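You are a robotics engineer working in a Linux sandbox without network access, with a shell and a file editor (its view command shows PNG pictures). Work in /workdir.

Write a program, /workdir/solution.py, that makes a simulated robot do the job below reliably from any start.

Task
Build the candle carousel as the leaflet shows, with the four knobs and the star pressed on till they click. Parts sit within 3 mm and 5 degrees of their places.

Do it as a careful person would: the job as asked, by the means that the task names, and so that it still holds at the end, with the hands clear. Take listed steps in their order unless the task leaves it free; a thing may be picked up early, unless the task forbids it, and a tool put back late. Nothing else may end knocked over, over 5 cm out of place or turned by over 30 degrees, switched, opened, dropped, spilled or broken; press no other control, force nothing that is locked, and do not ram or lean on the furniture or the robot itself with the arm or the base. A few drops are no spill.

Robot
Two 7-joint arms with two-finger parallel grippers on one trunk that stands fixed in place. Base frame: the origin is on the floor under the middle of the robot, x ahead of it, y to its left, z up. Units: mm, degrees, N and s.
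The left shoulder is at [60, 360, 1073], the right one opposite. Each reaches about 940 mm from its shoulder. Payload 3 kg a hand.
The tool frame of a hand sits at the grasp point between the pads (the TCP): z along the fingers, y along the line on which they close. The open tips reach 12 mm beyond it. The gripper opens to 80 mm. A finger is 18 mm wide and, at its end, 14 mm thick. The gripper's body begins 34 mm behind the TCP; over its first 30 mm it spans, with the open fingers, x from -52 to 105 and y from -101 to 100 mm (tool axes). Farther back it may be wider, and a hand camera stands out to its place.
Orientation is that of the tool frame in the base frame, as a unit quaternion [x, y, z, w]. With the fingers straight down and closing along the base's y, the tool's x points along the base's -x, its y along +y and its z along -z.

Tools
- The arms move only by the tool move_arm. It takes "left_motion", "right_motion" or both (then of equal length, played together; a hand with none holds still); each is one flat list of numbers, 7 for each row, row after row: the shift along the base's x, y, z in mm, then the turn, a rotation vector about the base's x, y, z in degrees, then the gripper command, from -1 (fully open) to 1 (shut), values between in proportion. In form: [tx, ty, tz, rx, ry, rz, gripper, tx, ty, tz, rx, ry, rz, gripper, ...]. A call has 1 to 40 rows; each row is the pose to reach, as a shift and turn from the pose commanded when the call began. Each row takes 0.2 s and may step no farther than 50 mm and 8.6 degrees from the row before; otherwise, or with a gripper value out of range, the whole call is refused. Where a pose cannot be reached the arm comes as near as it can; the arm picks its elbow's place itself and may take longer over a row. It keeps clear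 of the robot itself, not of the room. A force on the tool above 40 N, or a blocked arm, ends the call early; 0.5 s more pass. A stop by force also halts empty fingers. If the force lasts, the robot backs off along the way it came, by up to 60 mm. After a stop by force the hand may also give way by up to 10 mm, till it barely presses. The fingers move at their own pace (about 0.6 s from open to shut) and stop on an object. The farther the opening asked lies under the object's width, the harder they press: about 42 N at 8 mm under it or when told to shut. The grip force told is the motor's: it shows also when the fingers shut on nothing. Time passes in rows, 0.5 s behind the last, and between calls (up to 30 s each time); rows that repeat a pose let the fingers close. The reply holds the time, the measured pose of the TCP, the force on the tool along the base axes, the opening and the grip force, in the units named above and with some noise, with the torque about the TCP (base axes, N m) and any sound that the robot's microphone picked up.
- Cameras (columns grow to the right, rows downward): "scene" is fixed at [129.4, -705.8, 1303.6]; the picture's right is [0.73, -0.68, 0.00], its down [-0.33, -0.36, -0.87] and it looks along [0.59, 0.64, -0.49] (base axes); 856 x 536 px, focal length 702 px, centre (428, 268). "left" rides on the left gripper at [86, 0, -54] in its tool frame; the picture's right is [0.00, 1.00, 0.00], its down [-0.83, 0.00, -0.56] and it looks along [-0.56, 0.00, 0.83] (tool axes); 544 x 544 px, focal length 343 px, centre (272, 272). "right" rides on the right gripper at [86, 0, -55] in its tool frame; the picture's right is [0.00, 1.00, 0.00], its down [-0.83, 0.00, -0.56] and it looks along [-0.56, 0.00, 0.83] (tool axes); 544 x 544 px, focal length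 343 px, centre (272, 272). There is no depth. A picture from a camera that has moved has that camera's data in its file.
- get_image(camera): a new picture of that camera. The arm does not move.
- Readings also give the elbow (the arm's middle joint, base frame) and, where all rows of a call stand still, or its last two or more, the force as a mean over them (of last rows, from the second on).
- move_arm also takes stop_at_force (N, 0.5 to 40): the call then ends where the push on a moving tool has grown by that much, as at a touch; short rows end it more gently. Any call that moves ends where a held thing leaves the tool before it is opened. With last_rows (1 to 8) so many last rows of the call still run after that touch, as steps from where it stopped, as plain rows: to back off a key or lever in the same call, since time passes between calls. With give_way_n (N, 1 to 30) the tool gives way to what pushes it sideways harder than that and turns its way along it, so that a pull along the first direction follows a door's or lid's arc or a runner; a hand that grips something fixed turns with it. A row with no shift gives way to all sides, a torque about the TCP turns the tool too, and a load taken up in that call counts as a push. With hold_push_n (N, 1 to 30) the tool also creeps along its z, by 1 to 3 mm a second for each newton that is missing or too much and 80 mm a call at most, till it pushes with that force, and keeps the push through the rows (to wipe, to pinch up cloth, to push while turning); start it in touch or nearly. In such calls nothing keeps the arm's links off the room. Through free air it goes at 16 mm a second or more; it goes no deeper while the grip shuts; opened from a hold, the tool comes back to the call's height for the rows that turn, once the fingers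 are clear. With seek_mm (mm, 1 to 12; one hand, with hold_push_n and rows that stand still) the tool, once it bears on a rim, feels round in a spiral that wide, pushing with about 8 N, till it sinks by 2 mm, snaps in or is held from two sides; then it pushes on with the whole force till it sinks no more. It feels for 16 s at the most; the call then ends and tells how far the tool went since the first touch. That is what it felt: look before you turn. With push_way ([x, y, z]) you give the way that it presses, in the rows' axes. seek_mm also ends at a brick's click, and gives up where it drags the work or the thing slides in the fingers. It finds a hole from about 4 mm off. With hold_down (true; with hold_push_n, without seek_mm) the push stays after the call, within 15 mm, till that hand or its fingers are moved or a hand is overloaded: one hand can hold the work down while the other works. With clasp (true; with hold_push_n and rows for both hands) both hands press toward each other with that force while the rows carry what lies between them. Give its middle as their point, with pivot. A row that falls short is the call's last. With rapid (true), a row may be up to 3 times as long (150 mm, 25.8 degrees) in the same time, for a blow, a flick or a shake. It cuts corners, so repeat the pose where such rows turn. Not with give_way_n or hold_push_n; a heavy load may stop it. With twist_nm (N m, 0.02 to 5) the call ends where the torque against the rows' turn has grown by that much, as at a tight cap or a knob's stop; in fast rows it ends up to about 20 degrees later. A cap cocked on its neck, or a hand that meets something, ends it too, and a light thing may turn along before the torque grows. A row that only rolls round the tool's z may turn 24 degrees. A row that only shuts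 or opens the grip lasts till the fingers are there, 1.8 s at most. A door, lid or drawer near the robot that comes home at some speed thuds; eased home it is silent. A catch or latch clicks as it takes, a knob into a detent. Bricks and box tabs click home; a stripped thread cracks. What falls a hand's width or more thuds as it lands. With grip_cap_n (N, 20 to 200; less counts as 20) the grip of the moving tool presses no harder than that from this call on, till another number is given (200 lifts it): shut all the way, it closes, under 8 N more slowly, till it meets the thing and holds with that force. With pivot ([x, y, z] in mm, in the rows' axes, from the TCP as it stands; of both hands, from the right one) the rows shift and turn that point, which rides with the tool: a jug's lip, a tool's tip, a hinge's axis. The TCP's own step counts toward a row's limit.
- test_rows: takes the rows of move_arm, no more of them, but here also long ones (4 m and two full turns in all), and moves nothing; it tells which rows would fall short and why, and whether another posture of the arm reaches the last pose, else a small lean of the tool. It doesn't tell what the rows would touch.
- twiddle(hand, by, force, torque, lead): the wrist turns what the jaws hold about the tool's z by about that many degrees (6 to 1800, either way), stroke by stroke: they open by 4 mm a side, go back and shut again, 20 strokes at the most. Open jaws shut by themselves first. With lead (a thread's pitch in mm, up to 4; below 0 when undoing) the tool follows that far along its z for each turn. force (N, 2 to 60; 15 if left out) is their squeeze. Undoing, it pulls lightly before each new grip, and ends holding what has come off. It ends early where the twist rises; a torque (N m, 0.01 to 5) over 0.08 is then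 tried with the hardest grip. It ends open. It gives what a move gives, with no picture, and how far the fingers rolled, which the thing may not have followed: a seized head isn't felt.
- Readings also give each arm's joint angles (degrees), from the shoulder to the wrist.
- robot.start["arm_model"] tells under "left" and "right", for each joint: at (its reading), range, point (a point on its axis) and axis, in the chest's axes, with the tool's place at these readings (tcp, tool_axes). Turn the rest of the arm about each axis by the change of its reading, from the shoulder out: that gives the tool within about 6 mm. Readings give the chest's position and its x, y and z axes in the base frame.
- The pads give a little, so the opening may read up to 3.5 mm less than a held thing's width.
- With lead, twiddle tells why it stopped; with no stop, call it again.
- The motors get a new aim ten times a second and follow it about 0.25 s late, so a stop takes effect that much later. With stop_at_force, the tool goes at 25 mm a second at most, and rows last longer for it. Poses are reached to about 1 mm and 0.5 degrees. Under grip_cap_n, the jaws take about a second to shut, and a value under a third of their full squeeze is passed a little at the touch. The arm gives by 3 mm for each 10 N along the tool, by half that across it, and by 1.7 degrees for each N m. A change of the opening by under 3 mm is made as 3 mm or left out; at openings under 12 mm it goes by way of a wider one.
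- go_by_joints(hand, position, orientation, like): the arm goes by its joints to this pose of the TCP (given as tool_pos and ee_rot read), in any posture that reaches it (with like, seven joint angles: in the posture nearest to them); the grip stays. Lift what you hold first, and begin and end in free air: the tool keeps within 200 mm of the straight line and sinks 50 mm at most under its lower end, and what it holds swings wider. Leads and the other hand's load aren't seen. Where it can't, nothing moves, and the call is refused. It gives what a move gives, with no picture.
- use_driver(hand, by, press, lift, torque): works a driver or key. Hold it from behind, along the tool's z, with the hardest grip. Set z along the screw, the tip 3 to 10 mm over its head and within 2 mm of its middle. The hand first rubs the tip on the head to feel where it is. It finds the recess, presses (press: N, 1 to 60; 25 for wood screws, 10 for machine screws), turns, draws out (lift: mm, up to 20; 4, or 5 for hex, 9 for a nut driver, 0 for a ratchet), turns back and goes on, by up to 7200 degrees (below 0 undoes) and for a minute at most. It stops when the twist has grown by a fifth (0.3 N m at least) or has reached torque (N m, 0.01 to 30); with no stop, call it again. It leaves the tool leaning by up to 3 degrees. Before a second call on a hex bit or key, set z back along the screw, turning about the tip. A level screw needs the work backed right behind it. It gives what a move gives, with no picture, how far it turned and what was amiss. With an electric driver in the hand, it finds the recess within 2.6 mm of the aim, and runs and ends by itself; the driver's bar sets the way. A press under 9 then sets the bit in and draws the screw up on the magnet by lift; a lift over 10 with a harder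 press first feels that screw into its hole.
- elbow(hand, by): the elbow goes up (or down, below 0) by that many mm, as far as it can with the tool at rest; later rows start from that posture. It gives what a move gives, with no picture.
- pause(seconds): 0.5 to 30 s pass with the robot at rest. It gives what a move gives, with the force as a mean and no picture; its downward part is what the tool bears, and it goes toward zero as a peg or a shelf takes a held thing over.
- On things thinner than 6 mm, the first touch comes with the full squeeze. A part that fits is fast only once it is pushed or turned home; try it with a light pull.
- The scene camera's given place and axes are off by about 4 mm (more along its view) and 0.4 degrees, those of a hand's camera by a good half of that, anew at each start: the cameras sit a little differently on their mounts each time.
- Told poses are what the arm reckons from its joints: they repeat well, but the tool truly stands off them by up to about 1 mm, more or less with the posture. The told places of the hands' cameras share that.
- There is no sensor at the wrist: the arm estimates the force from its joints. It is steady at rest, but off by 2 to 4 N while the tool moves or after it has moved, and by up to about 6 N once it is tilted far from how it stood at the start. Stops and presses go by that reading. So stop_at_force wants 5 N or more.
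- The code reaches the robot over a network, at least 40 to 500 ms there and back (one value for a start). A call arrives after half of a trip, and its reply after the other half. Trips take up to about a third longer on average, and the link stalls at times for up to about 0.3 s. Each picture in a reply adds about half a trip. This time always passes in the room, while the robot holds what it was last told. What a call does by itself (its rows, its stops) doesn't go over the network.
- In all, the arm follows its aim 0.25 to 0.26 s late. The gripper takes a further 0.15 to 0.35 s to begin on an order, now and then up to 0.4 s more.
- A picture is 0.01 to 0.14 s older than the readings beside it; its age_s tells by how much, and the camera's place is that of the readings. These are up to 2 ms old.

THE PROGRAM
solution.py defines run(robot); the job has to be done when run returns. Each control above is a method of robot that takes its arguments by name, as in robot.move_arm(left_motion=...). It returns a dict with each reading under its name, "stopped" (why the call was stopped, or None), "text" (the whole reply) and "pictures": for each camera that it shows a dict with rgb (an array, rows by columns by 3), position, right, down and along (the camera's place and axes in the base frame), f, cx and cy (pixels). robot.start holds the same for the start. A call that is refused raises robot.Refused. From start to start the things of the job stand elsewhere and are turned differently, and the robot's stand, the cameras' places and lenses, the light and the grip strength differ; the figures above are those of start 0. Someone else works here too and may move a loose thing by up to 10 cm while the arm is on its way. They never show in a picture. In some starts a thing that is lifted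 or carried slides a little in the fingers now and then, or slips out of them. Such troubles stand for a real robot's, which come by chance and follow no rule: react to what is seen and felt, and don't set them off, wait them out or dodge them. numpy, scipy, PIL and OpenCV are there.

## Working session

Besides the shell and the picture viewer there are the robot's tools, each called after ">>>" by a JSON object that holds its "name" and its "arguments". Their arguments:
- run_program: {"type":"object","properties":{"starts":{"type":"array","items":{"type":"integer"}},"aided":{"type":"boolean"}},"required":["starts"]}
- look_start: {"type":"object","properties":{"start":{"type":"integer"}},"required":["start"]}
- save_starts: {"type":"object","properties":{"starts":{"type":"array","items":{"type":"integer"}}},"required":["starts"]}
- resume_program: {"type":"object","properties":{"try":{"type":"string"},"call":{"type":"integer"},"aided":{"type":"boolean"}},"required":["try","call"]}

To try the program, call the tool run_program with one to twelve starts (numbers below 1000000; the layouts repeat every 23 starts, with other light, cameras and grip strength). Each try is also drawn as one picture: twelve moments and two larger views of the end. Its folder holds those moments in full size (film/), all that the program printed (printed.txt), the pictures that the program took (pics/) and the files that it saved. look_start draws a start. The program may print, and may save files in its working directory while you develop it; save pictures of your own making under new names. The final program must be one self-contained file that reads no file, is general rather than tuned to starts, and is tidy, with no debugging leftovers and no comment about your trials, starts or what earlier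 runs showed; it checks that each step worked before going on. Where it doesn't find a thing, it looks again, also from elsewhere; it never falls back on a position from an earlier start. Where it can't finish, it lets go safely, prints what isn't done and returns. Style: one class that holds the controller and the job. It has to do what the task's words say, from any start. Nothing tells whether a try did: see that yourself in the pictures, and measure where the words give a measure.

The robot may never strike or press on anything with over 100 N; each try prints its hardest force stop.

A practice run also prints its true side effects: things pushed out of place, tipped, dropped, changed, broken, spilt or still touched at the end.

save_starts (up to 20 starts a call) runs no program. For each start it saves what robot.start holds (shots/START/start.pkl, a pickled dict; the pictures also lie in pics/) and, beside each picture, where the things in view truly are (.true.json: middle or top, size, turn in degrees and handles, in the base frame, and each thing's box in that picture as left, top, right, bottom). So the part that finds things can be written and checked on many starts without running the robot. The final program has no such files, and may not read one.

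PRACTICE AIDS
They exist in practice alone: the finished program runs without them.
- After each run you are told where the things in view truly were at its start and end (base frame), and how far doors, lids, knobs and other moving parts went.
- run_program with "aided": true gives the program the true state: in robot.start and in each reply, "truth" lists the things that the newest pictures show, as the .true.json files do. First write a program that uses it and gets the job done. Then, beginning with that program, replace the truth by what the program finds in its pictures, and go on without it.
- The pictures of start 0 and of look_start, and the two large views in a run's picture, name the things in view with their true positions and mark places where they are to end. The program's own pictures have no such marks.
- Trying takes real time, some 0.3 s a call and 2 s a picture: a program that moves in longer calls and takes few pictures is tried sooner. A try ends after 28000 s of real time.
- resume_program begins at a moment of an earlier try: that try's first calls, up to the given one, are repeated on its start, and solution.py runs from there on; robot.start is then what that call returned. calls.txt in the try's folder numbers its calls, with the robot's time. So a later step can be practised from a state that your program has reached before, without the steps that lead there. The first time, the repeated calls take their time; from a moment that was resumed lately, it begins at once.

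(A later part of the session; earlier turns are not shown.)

```bash
cd /workdir; cat src/f_room.py
```

```text
# ---------------------------------------------------------------- the table as a map of heights

MAP_LOW, MAP_STEP, MAP_SIZE = np.array([400.0, -780.0]), 1.5, np.array([500, 1100])


def cells(points):
    """Row and column in the map."""
    index = np.clip(np.round((points[..., :2] - MAP_LOW) / MAP_STEP).astype(np.int32), 0, MAP_SIZE - 1)
    return index[..., 1], index[..., 0]


def disc(radius):
    return cv2.getStructuringElement(cv2.MORPH_ELLIPSE, (2 * int(radius / MAP_STEP) + 1,) * 2)


def depth_in(mask):
    return np.minimum(cv2.distanceTransform(mask.astype(np.uint8), cv2.DIST_L2, 5), 200) * MAP_STEP


def place_of(rows, columns):
    return MAP_LOW + MAP_STEP * np.stack([columns, rows], -1)


def read_table(views, before):
    """The heights of mats, risers and leaflet, where mats and table lie bare, and the area of the table.
    The leaflet is read only once, before parts that are put up in front of it can hide it."""
    def level(colour, height, least=0.5):
        return (colour_volume(views, (), colour, (*MAP_LOW, height), (*MAP_SIZE, 1), MAP_STEP)[0] > least).astype(np.uint8)

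    def large(mask, area=15000):
        outlines = cv2.findContours(mask, cv2.RETR_EXTERNAL, cv2.CHAIN_APPROX_SIMPLE)[0]
        return [outline for outline in outlines if cv2.contourArea(outline) * MAP_STEP ** 2 > area]

    blue = cv2.morphologyEx(level("blue", TABLE + MAT), cv2.MORPH_OPEN, disc(4))
    wood = cv2.morphologyEx(level("table", TABLE, 0.4), cv2.MORPH_OPEN, disc(6))
    mats, table = np.zeros_like(blue), np.zeros_like(blue)
    for outline in large(cv2.morphologyEx(blue, cv2.MORPH_CLOSE, disc(16))):
        cv2.fillConvexPoly(mats, np.round(cv2.boxPoints(cv2.minAreaRect(outline))).astype(np.int32), 1)
    for outline in large(cv2.morphologyEx(wood | mats, cv2.MORPH_CLOSE, disc(8))):
        cv2.fillConvexPoly(table, cv2.convexHull(outline), 1)
    risers = cv2.morphologyEx(level("table", TABLE + 2 * MAT) * (depth_in(mats) > 6), cv2.MORPH_OPEN, disc(3))
    risers = cv2.drawContours(np.zeros_like(mats), large(risers, 480), -1, 1, cv2.FILLED)
    floor = TABLE + MAT * (mats + cv2.dilate(risers, disc(2)))

    white = cv2.morphologyEx(level("white", TABLE + 2), cv2.MORPH_OPEN, disc(4))
    white[:, :cells(np.array([860.0, 0.0]))[1]] = 0
    behind = np.cumsum(np.maximum.accumulate(cv2.dilate(white, np.ones((21, 3), np.uint8)), axis=1), axis=1)
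    leaflet = TABLE + np.minimum(2.2 * MAP_STEP * behind, 210)
    leaflet = leaflet if before.leaflet is None else before.leaflet
    return Record(floor=np.maximum(floor, leaflet).astype(np.float32), leaflet=leaflet, table=table > 0,
                  bare=np.where(mats, blue, wood * (depth_in(1 - mats) > 4)) > 0)


def height_map(floor, placed):
    """The floor with (shape, pose) pairs on it. What overhangs counts as solid down to the floor."""
    top = floor.copy()
    for shape, where in placed:
        points = apply(where, np.vstack([shape.skin, shape.point]))
        np.maximum.at(top, cells(points), points[:, 2].astype(np.float32))
    return cv2.morphologyEx(top, cv2.MORPH_CLOSE, np.ones((7, 7), np.uint8))


def free_spots(bare, top, radius, near, most):
    """Places on bare mat or table with room for a part, spread out, the nearest first."""
    rows, columns = np.nonzero(depth_in(bare) > radius + 12)
    places, spots = np.column_stack([place_of(rows, columns), top[rows, columns]]), []
    while len(places) and len(spots) < most:
        spots.append(places[np.linalg.norm(places[:, :2] - near, axis=1).argmin()])
        places = places[np.linalg.norm(places - spots[-1], axis=1) > 45]
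    return spots


# ---------------------------------------------------------------- room and reach for the hand

def frustum(near, far, step):
    """Points on a block between two rectangles (x from, x to, y from, y to, z), without its far face."""
    near, far, points = np.array(near, float), np.array(far, float), []
    for share in np.linspace(0, 1, int(abs(far[4] - near[4]) / step) + 2):
        x0, x1, y0, y1, z = near + share * (far - near)
        xs, ys = (np.linspace(a, b, int((b - a) / step) + 2) for a, b in ((x0, x1), (y0, y1)))
        points += [(x, y, z) for x in xs for y in ys if not share or x in (xs[0], xs[-1]) or y in (ys[0], ys[-1])]
    return np.array(points)


@lru_cache(None)
def hand_points(opening):
    """Points on the fingers, the gripper's body, its camera and the wrist, in the tool frame."""
    finger = np.vstack([frustum((-10, 10, 0, 14, 12), (-10, 10, 0, 15, -7), 4),
                        frustum((-10, 10, 7, 15, -7), (-11, 11, 7, 27, -33), 5)]) + (0, opening / 2, 0)
    wrist = [(*radius * toward(a)[:2], z) for z, radius in zip(range(-100, -260, -14), [46] * 4 + [60] * 8)
             for a in range(0, 360, 12)]
    return np.vstack([finger, finger * (1, -1, 1), wrist,
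                      frustum((-22, 22, -101, 101, -33), (-33, 33, -103, 103, -100), 7),
                      frustum((-53, -22, -16, 16, -45), (-53, -22, -16, 16, -90), 6),
                      frustum((70, 90, -22, 22, -43), (70, 106, -22, 22, -58), 6),
                      frustum((26, 106, -22, 22, -58), (26, 100, -22, 22, -90), 7)]).astype(np.float32)


def spread(tools, points):
    """The points at each of many poses."""
    tools = np.asarray(tools, np.float32)
    return points.astype(np.float32) @ tools[:, :3, :3].transpose(0, 2, 1) + tools[:, None, :3, 3]


def room_over(top):
    """A height map with, for levels 3 mm apart, the sideways gap (in quarter mm) to whatever stands higher."""
    return Record(top=top, gaps=np.array([cv2.convertScaleAbs(depth_in(top <= TABLE + 1 + 3 * k), alpha=4) for k in range(75)]))


def side_room(room, tools, points):
    """For each tool pose, the gap between the points and whatever stands higher than they do."""
    world = spread(tools, points)
    rows, columns = cells(world)
    above = (world[..., 2] - room.top[rows, columns]).min(1) > 0.6
    levels = np.clip(np.ceil((world[..., 2] - TABLE - 1) / 3).astype(np.int32), 0, len(room.gaps) - 1)
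    return above * (room.gaps[levels, rows, columns].min(1) / 4 - 1)


def hand_turn(azimuth, tilt):
    """The fingers point along the azimuth, tilted from straight down; above 0 the camera is underneath."""
    return pose(turn=(0, 0, azimuth)) @ pose(turn=(0, -tilt, 0)) @ DOWN


def wrist_of(shoulder, tools):
    """For tool poses: how far the wrist is from the shoulder, and how far the hand is twisted outward."""
    x, z, place = tools[..., :3, 0], tools[..., :3, 2], tools[..., :3, 3] - shoulder
    flange = place - 207 * z
    stretch = np.linalg.norm(flange - 88 * unit(flange - (flange * z).sum(-1, keepdims=True) * z), axis=-1)
    level = x + x[..., 2:] / (1.001 - z[..., 2:]) * (z - UP)
    twist = np.degrees(np.arctan2(-level[..., 1], -level[..., 0]) - np.arctan2(flange[..., 1], flange[..., 0]))
    return stretch, wrap(-np.sign(shoulder[1]) * twist - 45) + 45


def strain(shoulder, tools):
    """How awkward tool poses are for an arm: 0 at ease, infinite out of its reach."""
    stretch, twist = wrist_of(shoulder, tools)
    outward = (tools[..., :2, 2] * unit(tools[..., :2, 3] - shoulder[:2])).sum(-1)
    cost = (np.maximum(stretch - 675, 0) / 20) ** 2 + (np.maximum(abs(twist - 20) - 30, 0) / 110) ** 2
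    cost += 4 * (1 + tools[..., 2, 2])
    return np.where((stretch < 712) & (abs(twist - 45) < 150) & (outward < 0.68) & (tools[..., 2, 2] < -0.15), cost, np.inf)


def effort(shoulders, room, tools, opening):
    """For each arm and tool pose, how awkward and how tight it is."""
    cost = np.array([strain(shoulder, tools) for shoulder in shoulders])
    gap = np.where(np.isfinite(cost).any(0), np.inf, 0)
    for points in (hand_points(opening)[::9], hand_points(opening)):
        live = gap > 1.5
        if live.any():
            gap[live] = side_room(room, tools[live], points)
    return cost + np.where(gap > 1.5, (np.maximum(11 - gap, 0) / 5) ** 2, np.inf)


def between(a, b, step, turn_step=7.5):
    """Poses on the straight way from a to b, without a."""
    turn = turn_of(b[:3, :3] @ a[:3, :3].T)
    count = int(max(length(b[:3, 3] - a[:3, 3]) / step, length(turn) / turn_step)) + 1
    return [pose(a[:3, 3] + share * (b[:3, 3] - a[:3, 3]), pose(turn=share * turn)[:3, :3] @ a[:3, :3])
            for share in np.arange(1, count + 1) / count]


def swept(shoulder, a, b):
    """Poses from a to b that twist the hand the way round that the wrist allows."""
    leans = [swing(-UP, end[:3, 2]) for end in (a, b)]
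    first, last = (heading(-(pose(turn=-lean) @ end)[:3, 0]) for lean, end in zip(leans, (a, b)))
    twist = -np.sign(shoulder[1]) * (wrist_of(shoulder, b)[1] - wrist_of(shoulder, a)[1])
    twist += wrap(last - first - twist)
    count = int(max(length(b[:3, 3] - a[:3, 3]) / 30, (abs(twist) + length(leans[1] - leans[0])) / 7.5)) + 1
    return [pose(a[:3, 3] + share * (b[:3, 3] - a[:3, 3]), leans[0] + share * (leans[1] - leans[0]))
            @ hand_turn(first + share * twist, 0) for share in np.linspace(0, 1, count + 1)]


def lifts(top, tools, points, margin=14.0):
    """How far each tool pose has to rise for the points to pass over everything."""
    world = spread(tools, points)
    return np.maximum((cv2.dilate(top, disc(margin + 4))[cells(world)] - world[..., 2]).max(1) + margin, 0)


def route(shoulder, top, a, b, points):
    """A way from a that first rises, then sinks, and passes over everything. It ends over b if b is not in the clear."""
    tools = np.array(swept(shoulder, a, b))
    need = lifts(top, tools, points) + tools[:, 2, 3]
    end = pose((*b[:2, 3], need[-1]), b[:3, :3])
    need = ndimage.maximum_filter1d(need, 3)
    tools[:, 2, 3] = np.minimum(np.maximum.accumulate(need), np.maximum.accumulate(need[::-1])[::-1])
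    stops = [a, tools[0], *tools, tools[-1], end]
    return [tool for here, there in zip(stops, stops[1:]) for tool in between(here, there, 36, 7.6)]


def outlooks(shoulders, top, point):
    """An arm, and two poses from which its camera sees a point well from different sides."""
    tools = np.array([pose(point) @ hand_turn(azimuth, tilt) @ pose((0, 0, -65))
                      for azimuth, tilt in product(range(0, 360, 15), (-20, 0, 12, 24, 36))])
    rise = lifts(top, tools, hand_points(80))
    tools[:, 2, 3] += rise
    eyes = (tools @ CAMERA)[:, :3, 3] - point
    sight = point + unit(eyes)[:, None] * np.arange(30, 150, 4.0)[:, None]
    blocked = (cv2.dilate(top, disc(7))[cells(sight)] > sight[..., 2]).any(1)
    cost = np.array([strain(shoulder, tools) for shoulder in shoulders]) + rise / 25 + 5 * blocked
    pairs = cost[:, :, None] + cost[:, None] + np.where(unit(eyes) @ unit(eyes).T < 0.8, 0, 20)
    arm, first, second = np.unravel_index(pairs.argmin(), pairs.shape)
    return arm, tools[[first, second]]


# ---------------------------------------------------------------- choosing grasps

TILTS = (-45, -32, -20, -10, 0, 10, 18, 25, 30, 34)


@lru_cache(None)
def turns_about(count):
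    return np.array([standing((0, 0, 0), 360 * k / count) for k in range(count)])


def grasp_styles(kind, where):
    """The ways to hold a part as it rests: the tool in the part's frame, and the turns of the part that suit it too."""
    this, tipped = PARTS[kind], angle(where[:3, 2], UP)
    upright = tipped < 45 or not this.lying
    hold = this.upright if upright else this.lying
    rolled = heading(where[2]) - 90 if this.period else 0
    frame = pose(hold.at) if upright else standing(hold.at, rolled) @ pose(turn=(-tipped, 0, 0))
    styles = []
    for azimuth, tilt, dip in product(hold.azimuths, TILTS, hold.dips):
        turn = hand_turn(azimuth, tilt)
        grasp = frame @ shifted(turn, (12 * abs(turn[2, 2]) + 10 * abs(turn[2, 0]) - dip) * UP)
        for gap in (8.0, 4.5):
            opening = int(hold.width + 2 * gap)
            if distance(this.shape, apply(grasp, hand_points(opening))).min() > 0.7:
                styles.append(Record(grasp=grasp, width=hold.width, opening=opening, turns=turns_about(hold.turns),
                                     lying=not upright, cost=(gap < 8) + 0.3 * (hold.dips[0] - dip)))
    return styles


def best_moves(kind, starts, goals, shoulders, room):
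    """For each of some starts that rest alike, the cheapest move to one of the goals, each a (pose, price, note)."""
    best = [Record(cost=np.inf) for _ in starts]
    if not (starts and goals):
        return best
    ends, prices = np.array([goal[0] for goal in goals]), np.array([goal[1] for goal in goals])
    for style in grasp_styles(kind, starts[0]):
        turned = np.array(starts)[:, None] @ style.turns
        picks = effort(shoulders, room, turned.reshape(-1, 4, 4) @ style.grasp, style.opening).reshape(-1, *turned.shape[:2])
        if not np.isfinite(picks).any():
            continue
        puts = effort(shoulders, room, ends @ style.grasp, style.opening) + prices
        for arm, i in np.ndindex(picks.shape[:2]):
            cost = style.cost + picks[arm, i].min() + puts[arm].min()
            if cost < best[i].cost:
                goal, _, seat = goals[puts[arm].argmin()]
                best[i] = Record(cost=cost, arm=arm, style=style, start=turned[i, picks[arm, i].argmin()], goal=goal, seat=seat)
    return best


def set_downs(kind, rests, onward, leans, turns):
    """Goals for setting a part down on its way, priced by the onward move. It may be let go leaning a little."""
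    shape = PARTS[kind].shape
    return [(shifted(rest @ turn @ resting(shape, lean), drop * UP), move.cost + 4 + lean / 10 + drop / 2, None)
            for rest, move in zip(rests, onward) if move.cost < np.inf
            for turn, lean, drop in product(turns_about(turns), leans, (0, 3.5, 7) if kind == "knob" else (0, 3.5))]


def parking(kind, spots):
    """Goals for setting a part aside, upright if it can be."""
    this, free = PARTS[kind], [Record(cost=0)] * len(spots)
    return (set_downs(kind, [standing(spot) for spot in spots], free, {0, this.topples}, 24)
            + set_downs(kind, [standing(spot) for spot in spots[::2]], free, {this.tilts[len(this.tilts) // 2]}, 12))


def plan(kind, start, goals, spots, shoulders, room):
    """The next move for a part: to one of the goals, or else to a spot from which it gets there more easily."""
    def best(ends):
        return best_moves(kind, [start], ends, shoulders, room)[0]

    this, move = PARTS[kind], best(goals)
    if move.cost > 7 and this.topples is not None:
        rests = [standing(spot) for spot in spots]
        stands = set_downs(kind, rests, best_moves(kind, rests, goals, shoulders, room), {0, this.topples / 2, this.topples}, 24)
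        move, goals = min(move, best(stands), key=lambda option: option.cost), goals + stands[::5]
    if move.cost == np.inf and this.lying:
        rests = [standing(spot, yaw) @ resting(this.shape, this.tilts[len(this.tilts) // 2]) for spot in spots[::3] for yaw in range(0, 360, 30)]
        move = best(set_downs(kind, rests, best_moves(kind, rests, goals, shoulders, room), {0}, 1))
    return move
```

```bash
cd /workdir; cp -r src src_ctx5; cat ed.py; cat lg.sh; cat t21.py; cat ana.py; nproc; free -m
```

```text
def sub(f,a,b):
    f='/workdir/src/'+f; t=open(f).read(); assert t.count(a)==1,(f,t.count(a),a); open(f,'w').write(t.replace(a,b))
def block(f,first,nxt,new):
    """replace from text `first` up to (not including) text `nxt` (None: end of file)"""
    f='/workdir/src/'+f; t=open(f).read(); assert t.count(first)==1,(t.count(first),first); i=t.index(first); j=t.index(nxt,i+1) if nxt else len(t); open(f,'w').write(t[:i]+new+t[j:])
#!/bin/bash
# lg.sh RUN FROM TO [width]
sed -n "$2,$3p" /workdir/runs/$1/log.txt | sed "s/ j\[[^]]*\]//; s/{'stop_at_force': \([0-9.]*\)}/ G\1/; s/stopped in row \([0-9]*\) ([a-z]* hand): the force on the tool changed by as much as was asked[^{]*/TOUCH@\1 /; s/stopped in row [0-9]* ([a-z]* hand): //; s/ doubt\[.*//; s/ move\[.*\]  \[/ [/" | sed "s,'stops so far': '[^']*',,"  | grep -v "^ *> \(plan_for\|look_at\|let_go\|measure_held\|measure_seat\)" | cut -c1-${4:-190}
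from ana import *
def tl(T): return '%d/%d'%(round(angle(T[:3,2],-UP)*np.sign(-T[2,0]+1e-6)),round(heading(-T[:3,0])))
def dry(c,pull=True):
    base=c.things[0]
    rows,_=cells(base.pose[:3,3]+np.outer(np.arange(-60,61,20),(0,1,0)))
    front=place_of(rows,c.ground.table[rows].argmax(1))[:,0].max()
    p=base.pose[0,3]-max(front+108,640); print('base',base.pose[:2,3].round(),'pull',round(p))
    if pull and p>0: base.pose=shifted(base.pose,(-p,0,0))
    for kind in list(PARTS)[1:]:
        out=''; t=time.time()
        for n in range(12):
            if not c.free_seats(kind): break
            loose=[x for x in c.all_of(kind) if x.seat is None]
            if not loose: out+=' MISSING'; break
            ms=[c.plan_for(x,c.seat_goals(kind)) for x in loose]; i=int(np.argmin([m.cost for m in ms])); m=ms[i]; x=loose[i]
            if m.cost==np.inf: out+=' NOWAY '+ps(x.pose); x.seat=c.free_seats(kind)[0]; x.pose=c.seat_pose(kind,x.seat); continue
            out+=' [%.1f %s %s>%s%s]'%(m.cost,'LR'[m.arm],tl(m.start@m.style.grasp),tl(m.goal@m.style.grasp),'' if m.seat is not None else ' via(%d,%d,t%d)'%(*m.goal[:2,3],angle(m.goal[:3,2],UP)))
            x.pose,x.seat=m.goal,m.seat
            if m.seat is None and m.goal[2,2]>0.7: x.pose=standing((*m.goal[:2,3],c.ground.floor[cells(m.goal[:3,3])]),heading(m.goal[:3,0]))
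        print(' ',kind,'%.0fs'%(time.time()-t),out,flush=True)
if __name__=='__main__':
    for r in sys.argv[1:]:
        D=load(r); c=offline(*D.stocks[0])
        for t in c.all_of('knob'): t.pose=standing((*apply(t.pose,PARTS['knob'].shape.middle)[:2],748))
        dry(c)
import os
os.environ['OMP_NUM_THREADS']='1'; os.environ['OPENBLAS_NUM_THREADS']='1'
from dv import *
import lib, time, sys, glob
from harness import ps as _ps
def ps(p): return _ps(lib,p)
NAMES={'carousel base':'base','steel spindle':'spindle','white turntable':'turntable','fir tree':'tree','turned pillar':'pillar','red cross brace':'brace','little red candle':'candle','fan wheel':'fan','pillar knob':'knob'}
def records(run):
    f=open(f'/workdir/runs/{run}/views.pkl','rb'); out=[]
    while True:
        try: out.append(pickle.load(f))
        except Exception: return out
def mk(d):
    p=dict(d['pic'],rgb=cv2.imdecode(d['png'],1)); v=make_view(p,d['pose'],d['tool'],d['w']); add_colours(v,d['balance']); v.d=d; return v
def load(run):
    R=records(run); return Record(raw=[r[1] for r in R if r[0]=='view'],stocks=[r[1:] for r in R if r[0]=='stock'])
def offline(things,ground):
    c=Carousel.__new__(Carousel); c.shoulders=[np.array([60,360,1073.]),np.array([60,-360,1073.])]
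    c.things=[Record(kind=k,pose=p.copy(),seat=s) for k,p,s in things]; c.ground=ground; c.doubted=[]
    c.holders=[(PARTS[t.kind].holder,pose(t.pose[:3,3])) for t in c.things if PARTS[t.kind].holder and t.seat is None]
    return c
def showmap(top,extra=None):
    im=cv2.applyColorMap((np.clip((top-735)/200,0,1)**.5*255).astype(np.uint8),cv2.COLORMAP_TURBO)
    if extra is not None: im[~extra]//=2
    return im[120:1000,50:480].transpose(1,0,2)[::-1,::-1,::-1].copy()
def overlay(d,size=544):
    v=mk(d); items=[(PARTS[k].shape,p) for k,p,s in d['things']]
    if d['held']: items.append((PARTS[d['held'][0]].shape,d['tool']@d['held'][1]))
    im=v.rgb.copy()
    for i,(sh,w) in enumerate(items):
        e=visible_edges(sh,w,v,items[:i]+items[i+1:],most=300)
        for q in project(v,apply(w,sh.point[e.index])): im[int(round(q[1])),int(round(q[0]))]=(0,255,255)
    return im
2
               total        used        free      shared  buff/cache   available
Mem:            3984         291        3741          13         149        3692
Swap:              0           0           0
```

```bash
cd /workdir; cat src/d_vision.py src/e_search.py
```

```text
# ---------------------------------------------------------------- pictures

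def project(view, points):
    local = apply(view.into, points)
    return view.centre + view.f * local[..., :2] / np.maximum(local[..., 2:], 1.0)


def rays(view, pixels):
    flat = (np.asarray(pixels, float) - view.centre) / view.f
    return unit(np.concatenate([flat, np.ones(flat.shape[:-1] + (1,))], -1) @ view.pose[:3, :3].T)


def on_level(view, pixels, height):
    way = rays(view, pixels)
    return view.pose[:3, 3] + way * (height - view.pose[2, 3]) / np.minimum(way[..., 2:], -1e-3)


def sample(image, pixels):
    grid = pixels.reshape(-1, 2).astype(np.float32)
    padded = np.pad(grid, ((0, -len(grid) % 512), (0, 0))).reshape(-1, 512, 2)
    values = cv2.remap(image, padded, None, cv2.INTER_LINEAR, borderMode=cv2.BORDER_REPLICATE)
    return values.reshape((-1,) + image.shape[2:])[:len(grid)].reshape(pixels.shape[:-1] + image.shape[2:])


def in_frame(view, pixels, margin=3):
    return ((pixels > margin) & (pixels < np.array(view.rgb.shape[1::-1]) - 1 - margin)).all(-1)


def tones(rgb):
    """Saturation, hue and brightness, on a scale that the exposure does not change."""
    red, green, blue = cv2.split(np.log(cv2.GaussianBlur(rgb.astype(np.float32), (0, 0), 1.0) + 6))
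    return red - blue, 2 * green - red - blue, (red + green + blue) / 3


def colour_balance(views):
    """A camera's colour cast and gain, from the table and the mats in its views."""
    ground = np.mgrid[600:880:4, -480:540:4, TABLE:TABLE + 1].reshape(3, -1).T
    seen = np.vstack([sample(cv2.merge(tones(view.rgb)[:2]), pixels[sample(view.free, pixels) * in_frame(view, pixels) > 0])
                      for view in views for pixels in [project(view, ground)]])
    table, mat = (np.median(seen[abs(seen[:, 0] - np.percentile(seen[:, 0], p)) < 0.1], axis=0) for p in (80, 8))
    for _ in range(4):
        table, mat = (np.median(seen[np.abs(seen - middle).max(1) < 0.15], axis=0) for middle in (table, mat))
    return Record(table=table, gain=1.05 / np.clip(table[0] - mat[0], 0.8, 1.35))


def add_colours(view, balance):
    """Gives the view a map for each colour: how well each pixel matches it, from 0 to 1."""
    saturation, hue, brightness = tones(view.rgb)
    seen = (0.73 + (saturation - float(balance.table[0])) * float(balance.gain),
            0.25 + (hue - float(balance.table[1])) * float(balance.gain), brightness)
    view.colours = np.array([1 / (1 + sum(((s - m) / w) ** 2 for s, m, w in zip(seen, *tone)) ** 2)
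                             for tone in TONES.values()], np.float32)


def told_pose(picture):
    left, _, right = np.linalg.svd(np.column_stack([picture["right"], picture["down"], picture["along"]]))
    return pose(picture["position"], left @ right)


def make_view(picture, camera, tool, opening):
    """A hand camera's picture with the poses of camera and tool."""
    red, green, blue = cv2.split(np.log(cv2.GaussianBlur(picture["rgb"].astype(np.float32), (0, 0), 0.7) + 25))
    view = Record(rgb=picture["rgb"], pose=camera, into=inverse(camera), tool=tool, f=picture["f"], colours=None,
                  centre=np.array([picture["cx"], picture["cy"]]) - 0.5, free=np.ones(red.shape, np.float32),
                  contrast=cv2.merge([(red + green + blue) / 3, 1.6 * (red - green), 1.6 * (green - blue)]),
                  blockers=[(fingers(round(opening)), tool)])
    for finger in view.blockers[0][0].pieces:
        corners = np.round(project(view, apply(tool, finger.skin))).astype(np.int32)
        cv2.fillConvexPoly(view.free, cv2.convexHull(corners), 0)
    return view


def visible_edges(shape, where, view, others=(), most=260):
    """The shape's edge samples that the view should show: index, and whether each is on the outline."""
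    eye = apply(inverse(where), view.pose[:3, 3])
    sight = eye - shape.point
    front_a, front_b = (shape.side_a * sight).sum(1) > 0, (shape.side_b * sight).sum(1) > 0
    outline = front_a != front_b
    index = np.flatnonzero(outline | (front_a & front_b & shape.sharp))
    index = index[in_frame(view, project(view, apply(where, shape.point[index])))]
    share = max(len(index) / (2 * most), 1)
    index = index[(np.arange(len(index)) * 0.618034 % 1) * share < 1]
    if shape.pieces:
        index = index[~hidden(shape, shape.point[index], eye, -0.3)]
    for other, place in list(others) + view.blockers:
        into = inverse(place)
        index = index[~hidden(other, apply(into @ where, shape.point[index]), apply(into, view.pose[:3, 3]), 0.3)]
    return Record(index=index, outline=outline[index], share=share)


def match_edges(shape, where, view, edges, reach, pivot):
    """Looks across each edge sample for the picture's edge: its offset in pixels, the trust in it, the
    offset's change with a shift and turn of the shape, and the length of edge (pixels) that the sample stands for."""
    index, turn = edges.index, where[:3, :3]
    points = apply(where, shape.point[index])
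    sight = points - view.pose[:3, 3]
    outward = (shape.side_a[index] + shape.side_b[index]) @ turn.T
    tangent = shape.tangent[index] @ turn.T
    across = np.cross(tangent, sight)
    across *= np.where((across * outward).sum(1) < 0, -1, 1)[:, None]
    across = np.where(shape.sharp[index, None], across, np.cross(sight, np.cross(outward, sight)))
    across = across @ view.pose[:3, :3]
    across /= np.maximum(np.hypot(across[:, 0], across[:, 1]), 1e-9)[:, None]
    normal, depth = across[:, :2], sight @ view.pose[:3, 2]
    pull = across @ view.pose[:3, :3].T * (view.f / depth)[:, None]
    slope = np.column_stack([pull, np.radians(np.cross(points - pivot, pull))])

    steps = np.arange(-np.ceil(2.2 * reach) - 1.5, np.ceil(2.2 * reach) + 1.6, 0.5 if reach < 3 else 1.0)
    spots = project(view, points)[:, None] + steps[:, None] * normal[:, None]
    side = normal[:, None, ::-1] * [0.7, -0.7]
    seen = sample(view.contrast, spots + side) + sample(view.contrast, spots - side)
    strength = np.linalg.norm(seen[:, 2:] - seen[:, :-2], axis=2) / (4 * (steps[1] - steps[0]))
    before, here, after = strength[:, :-2], strength[:, 1:-1], strength[:, 2:]
    offset = steps[2:-2] + (steps[1] - steps[0]) * np.clip(
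        0.5 * (before - after) / np.minimum(before - 2 * here + after, -1e-6), -0.5, 0.5)
    weight = ((here >= before) & (here > after)) * here ** 2 / (here ** 2 + 0.045 ** 2)
    if view.colours is not None:
        inner = np.clip(np.round(spots[:, 2:-2] - 2 * normal[:, None]).astype(int), 0,
                        np.array(view.rgb.shape[1::-1]) - 1)
        weight *= 0.15 + 0.85 * view.colours[shape.colour[index, None], inner[..., 1], inner[..., 0]]
    weight *= np.exp(-0.5 * (offset / reach) ** 2)
    keen = weight ** 2 * np.sqrt(here)
    offset = (keen * offset).sum(1) / (keen.sum(1) + 1e-12)
    extent = shape.span[index] * view.f / depth * np.linalg.norm(np.cross(tangent, unit(sight)), axis=1)
    return offset, weight.max(1), slope, extent * edges.share * np.where(edges.outline, 1.0, 0.6)


def fit(shape, start, views, slack, others=(), reaches=(5, 3, 1.8, 1.0), pivot=None, axes=None, prior=None):
    """Fits the shape's edges to the views. slack: how far it may shift along and turn about the given axes.
    Gives the pose, the share of its edges that were found, a score, and the doubt left in the six figures."""
    prior = start if prior is None else prior
    pivot = shape.middle if pivot is None else np.array(pivot, float)
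    frame = np.kron(np.eye(2), np.eye(3) if axes is None else axes)
    stiff = np.zeros((7, 7))
    stiff[:6, :6], stiff[6, 6] = frame @ np.diag(1 / np.square(np.array(slack, float))) @ frame.T, 1 / 0.25 ** 2
    where, bleed, normal = start, 0.0, stiff
    found = total = 0.0
    for stage, reach in enumerate(reaches):
        if stage != len(reaches) - 1 or not stage:
            edges = [visible_edges(shape, where, view, others) for view in views]
        for _ in range(3):
            centre = apply(where, pivot)
            away = np.r_[centre - apply(prior, pivot), turn_of(where[:3, :3] @ prior[:3, :3].T), bleed]
            normal, pull, found, total = stiff.copy(), -stiff @ away, 0.0, 0.0
            for view, seen in zip(views, edges):
                if len(seen.index):
                    offset, trust, slope, extent = match_edges(shape, where, view, seen, reach, centre)
                    slope = np.column_stack([slope, seen.outline])
                    weight = trust * extent / (8 * (0.2 + 0.25 * reach) ** 2)
                    normal += slope.T @ (slope * weight[:, None])
                    pull += slope.T @ (weight * (offset - bleed * seen.outline))
                    found, total = found + trust @ extent, total + extent.sum()
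            step = np.linalg.solve(normal, pull)
            where = pose(centre + step[:3], step[3:6]) @ pose(-centre) @ where
            bleed += step[6]
    doubt = np.sqrt(np.diag(frame.T @ np.linalg.inv(normal)[:6, :6] @ frame))
    return Record(pose=where, share=found / max(total, 30.0), score=found - 0.3 * total, seen=total, doubt=doubt)


def camera_mount(pictures):
    """Where a hand's camera truly sits in the tool frame, from how it sees the open finger pads."""
    views, pads = [make_view(picture, CAMERA, np.eye(4), 80) for picture in pictures], pad_edges(80)
    shifts = np.mgrid[-8:8.1:0.8, -8:8.1:0.8, -8:8.1:0.8].reshape(3, -1).T
    outward, score = 0.6 * unit(pads.side_a + pads.side_b)[::4], 0
    for view in views:
        view.blockers = []
        outside, inside = (sample(view.contrast[..., 0], project(view, pads.point[::4] + shifts[:, None] + side))
                           for side in (outward, -outward))
        score += np.clip(outside - inside, -0.2, 0.4).sum(1)
    result = fit(pads, pose(shifts[score.argmax()]), views, (3, 3, 3, 0.15, 0.15, 0.15), reaches=(3, 1.5, 1.0),
                 pivot=CAMERA[:3, 3], prior=np.eye(4))
    return pose(turn=(0, -0.25, 0)) @ inverse(result.pose) @ CAMERA


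# ---------------------------------------------------------------- finding things

VOXEL = 3.0
SEARCH_BOX = np.array([[500, -600, TABLE - 1], [960, 680, TABLE + 20]])


def unexplained(view, known, colour):
    """The view's pixels that show neither the fingers nor this colour on any of the known (shape, pose) pairs."""
    free = view.free.copy()
    for shape, where in known:
        for piece in shape.pieces:
            points = apply(where, piece.skin if piece.colour == colour else np.zeros((0, 3)))
            for pixel, depth in zip(project(view, points), apply(view.into, points)[:, 2]):
                if depth > 30 and abs(pixel).max() < 2000:
                    cv2.circle(free, (int(pixel[0]), int(pixel[1])), int(view.f / depth * 4.8) + 1, 0, -1)
    return free


def colour_volume(views, known, colour, low, size, step=VOXEL):
    """For each cell of a box (indexed z, y, x), how well the views agree that it has the colour."""
    total = np.zeros((*size[::-1], 2), np.float32)
    for view in views:
        mask = unexplained(view, known, colour)
        image = cv2.merge([view.colours[COLOURS.index(colour)] * mask, mask])
        lens = np.array([[view.f, 0, view.centre[0]], [0, view.f, view.centre[1]], [0, 0, 1]]) @ view.into[:3]
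        for k, level in enumerate(total):
            warp = lens @ [[step, 0, low[0]], [0, step, low[1]], [0, 0, low[2] + k * step], [0, 0, 1]]
            level += cv2.warpPerspective(image, warp, level.shape[1::-1], flags=cv2.INTER_LINEAR | cv2.WARP_INVERSE_MAP)
    return total[..., 0] / np.maximum(total[..., 1], 1.5)


def resting(shape, tilt):
    """The shape tipped over by tilt, with its middle over the origin and its lowest point on it."""
    tipped = pose(turn=(tilt, 0, 0)) @ pose(-shape.middle * [0, 0, 1])
    return shifted(tipped, -apply(tipped, shape.skin)[:, 2].min() * UP)


@lru_cache(None)
def probes(kind, tilt):
    """For each colour of a resting part: points that should have it, and points beside them that should not."""
    shape = PARTS[kind].shape
    where = resting(shape, tilt)
    skin = apply(where, shape.skin)
    grid = np.mgrid[tuple(slice(a, b, 2.0) for a, b in zip(skin.min(0) - (9, 9, -2), skin.max(0) + (9, 9, 0)))]
    grid, out = np.moveaxis(grid, 0, -1), {}
    for colour in dict.fromkeys(piece.colour for piece in shape.pieces):
        pieces = Record(pieces=[piece for piece in shape.pieces if piece.colour == colour])
        gap = distance(pieces, apply(inverse(where), grid.reshape(-1, 3))).reshape(grid.shape[:3])
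        inside, beside = grid[gap < -0.8], grid[(gap < 8) & (gap.min(2, keepdims=True) > 3.5)]
        out[colour] = [points[np.random.default_rng(0).choice(len(points), 60 if shape.radius > 40 else 30)]
                       for points in (inside, beside)]
    return out


def rests(kind, tilts, step):
    """The ways in which a part may rest: tilt and yaw, in steps that move its ends by about step mm."""
    this = PARTS[kind]
    for tilt in tilts:
        period = 360 if tilt % 180 else this.period
        count = max(int(np.radians(period) * min(this.shape.radius, 60) / step), 1)
        yield from ((tilt, yaw) for yaw in np.arange(count) * period / count)


def search(kind, tilts, views, known, low, high, most):
    """Likely poses of a part whose foot lies in a box, by its colours alone: (score, pose), the best first."""
    shape = PARTS[kind].shape
    edge = int(shape.radius / VOXEL) + 5
    low = np.array(low, float) - VOXEL * np.array([edge, edge, 0])
    levels = int((high[2] - low[2]) / VOXEL) + 1
    size = np.r_[((high[:2] - low[:2]) / VOXEL).astype(int) + edge, levels + int(np.ptp(shape.skin[:, 2]) / VOXEL) + 4]
    volumes = {colour: colour_volume(views, known, colour, low, size).ravel() for colour in probes(kind, 0)}
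    strides = np.array([1, size[0], size[0] * size[1]])
    everywhere = np.mgrid[edge:size[0] - edge, edge:size[1] - edge, :levels].reshape(3, -1).T @ strides
    main = next(iter(volumes))
    stained = np.flatnonzero(volumes[main] > 0.4)
    allowed = np.zeros(size.prod(), bool)
    allowed[everywhere] = True
    found = []
    for tilt, yaw in rests(kind, tilts, 8.0):
        turn = standing((0, 0, 0), yaw)
        offsets = {colour: [np.round(apply(turn, points) / VOXEL).astype(int) @ strides for points in pair]
                   for colour, pair in probes(kind, tilt).items()}
        cells = np.unique(np.concatenate([stained - offset for offset in offsets[main][0][:3]]))
        cells = cells[allowed[np.clip(cells, 0, len(allowed) - 1)]]
        cells = cells[volumes[main][cells[:, None] + offsets[main][0][:10]].mean(1) > 0.35]
        score = np.mean([volumes[colour][cells[:, None] + inside].mean(1) - volumes[colour][cells[:, None] + beside].mean(1)
                         for colour, (inside, beside) in offsets.items()], axis=0)
        places = low + VOXEL * np.column_stack(np.unravel_index(cells, size[::-1])[::-1])
        found += [(score[i], standing(places[i], yaw) @ resting(shape, tilt)) for i in peaks(score, places, most)]
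    middles = np.array([apply(where, shape.middle) for _, where in found]).reshape(-1, 3)
    return [found[i] for i in peaks(np.array([score for score, _ in found]), middles, most)]


def peaks(score, places, most):
    """The indices of the best scores, none of them close to a better one."""
    score, out = score.copy(), []
    while len(out) < most and len(score) and score.max() > 0.08:
        out.append(score.argmax())
        score[np.hypot(*(places - places[out[-1]])[:, :2].T) < 14] = 0
    return out


def measure(kind, start, views, others, shift=6.0, reaches=(5, 3, 1.8, 1.0)):
    """Fits a resting part from a pose near its own."""
    this, upright = PARTS[kind], abs(start[2, 2]) > 0.9
    lean = this.lean if upright else 12.0
    spin = 15.0 if this.period else 0.01
    return fit(this.shape, start, views, (shift, shift, shift, lean, lean, spin), others, reaches, axes=start[:3, :3])


def sinking(shape, where, floor):
    """How deep a pose lies in the floor: the least and the most that the floor's steps leave open."""
    points = apply(where, shape.skin)
    under = np.array([floor[cells(points + 4 * toward(azimuth))] for azimuth in range(0, 360, 90)])
    return (under.min(0) - points[:, 2]).max(), (under.max(0) - points[:, 2]).max()


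def unrest(shape, where, floor):
    """From 0 to 1: how far a pose is from resting on the floor, neither sunk into it nor floating."""
    least, most = sinking(shape, where, floor)
    return float(np.clip((max(least, -most - 1) - 2) / 4, 0, 1))


def rested(shape, where, floor):
    """A pose that nearly rests on the floor, made to rest on it."""
    least, _ = sinking(shape, where, floor)
    return shifted(where, least * UP) if -2.5 < least < 4 else where


def settle(kind, tilts, near, views, others, floor):
    """Tries every way in which a part may rest about where a pose is, and keeps the one that fits best."""
    shape, tries = PARTS[kind].shape, []
    middle = apply(near, shape.middle)
    foot = np.r_[middle[:2], apply(near, shape.skin)[:, 2].min()]
    scale = max(max(view.f / length(view.pose[:3, 3] - middle) for view in views), 1.3)

    def merit(result):
        return result.score - 0.2 * result.seen * unrest(shape, result.pose, floor)

    for start in [near] + [standing(foot, yaw) @ resting(shape, tilt) for tilt, yaw in rests(kind, tilts, 10.0)]:
        tries.append(measure(kind, start, views, others, reaches=(2.8 * scale, 1.3 * scale)))
    best = sorted(tries, key=merit)[-5:]
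    return max((measure(kind, result.pose, views, others, reaches=(3, 1.8, 1.0)) for result in best), key=merit)


def overlaps(shape, where, others):
    """Whether a shape lies in one of the others, or is one of them."""
    for other, place in others:
        gap = distance(other, apply(inverse(place) @ where, shape.skin))
        if (gap < 1.5).mean() > 0.4 or (distance(shape, apply(inverse(where) @ place, other.skin)) < -2.5).sum() > 2:
            return True
        if (gap < -3).mean() > 0.03:
            return True
    return False


def best_views(views, point, most):
    """The nearest of the views that have the point in their picture."""
    pixels = [project(view, point) for view in views]
    views = [view for view, pixel in zip(views, pixels) if in_frame(view, pixel, 10) and sample(view.free, pixel) > 0.5]
    return sorted(views, key=lambda view: length(view.pose[:3, 3] - point))[:most]


def beside(others, point, reach=150.0):
    return [(shape, where) for shape, where in others if length(apply(where, shape.middle) - point) < shape.radius + reach]


def on_table(ground, point):
    """Whether a point is over the table and in front of the leaflet."""
    return cv2.dilate(ground.table.astype(np.uint8), disc(5))[cells(point)] and ground.floor[cells(point)] <= TABLE + 2 * MAT


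def find(kind, tilts, views, known, ground, count):
    """Parts of a kind that rest on the table and are none of the known (shape, pose) pairs, the surest first."""
    shape, fitted, found = PARTS[kind].shape, [], []
    for colour_score, where in search(kind, tilts, views, known, *SEARCH_BOX, 2 * count + 4):
        middle = apply(where, shape.middle)
        sure = [(shape, result.pose) for result in fitted if result.trust > 1.2]
        near, others = best_views(views, middle, 4), beside(list(known) + sure, middle)
        if len(sure) == count or not near or not on_table(ground, middle) or overlaps(shape, where, others):
            continue
        if len(tilts) > 1 or kind == "turntable":
            result = settle(kind, tilts, where, near, others, ground.floor)
        else:
            result = measure(kind, where, near, others)
        result.trust = result.share + colour_score - 0.2 * unrest(shape, result.pose, ground.floor)
        if result.share > 0.22 and result.trust > 0.6 and not overlaps(shape, result.pose, others):
            fitted.append(result)
    for result in sorted(fitted, key=lambda result: -result.trust):
        if not overlaps(shape, result.pose, [(shape, other.pose) for other in found]):
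            found.append(result)
    return found
```

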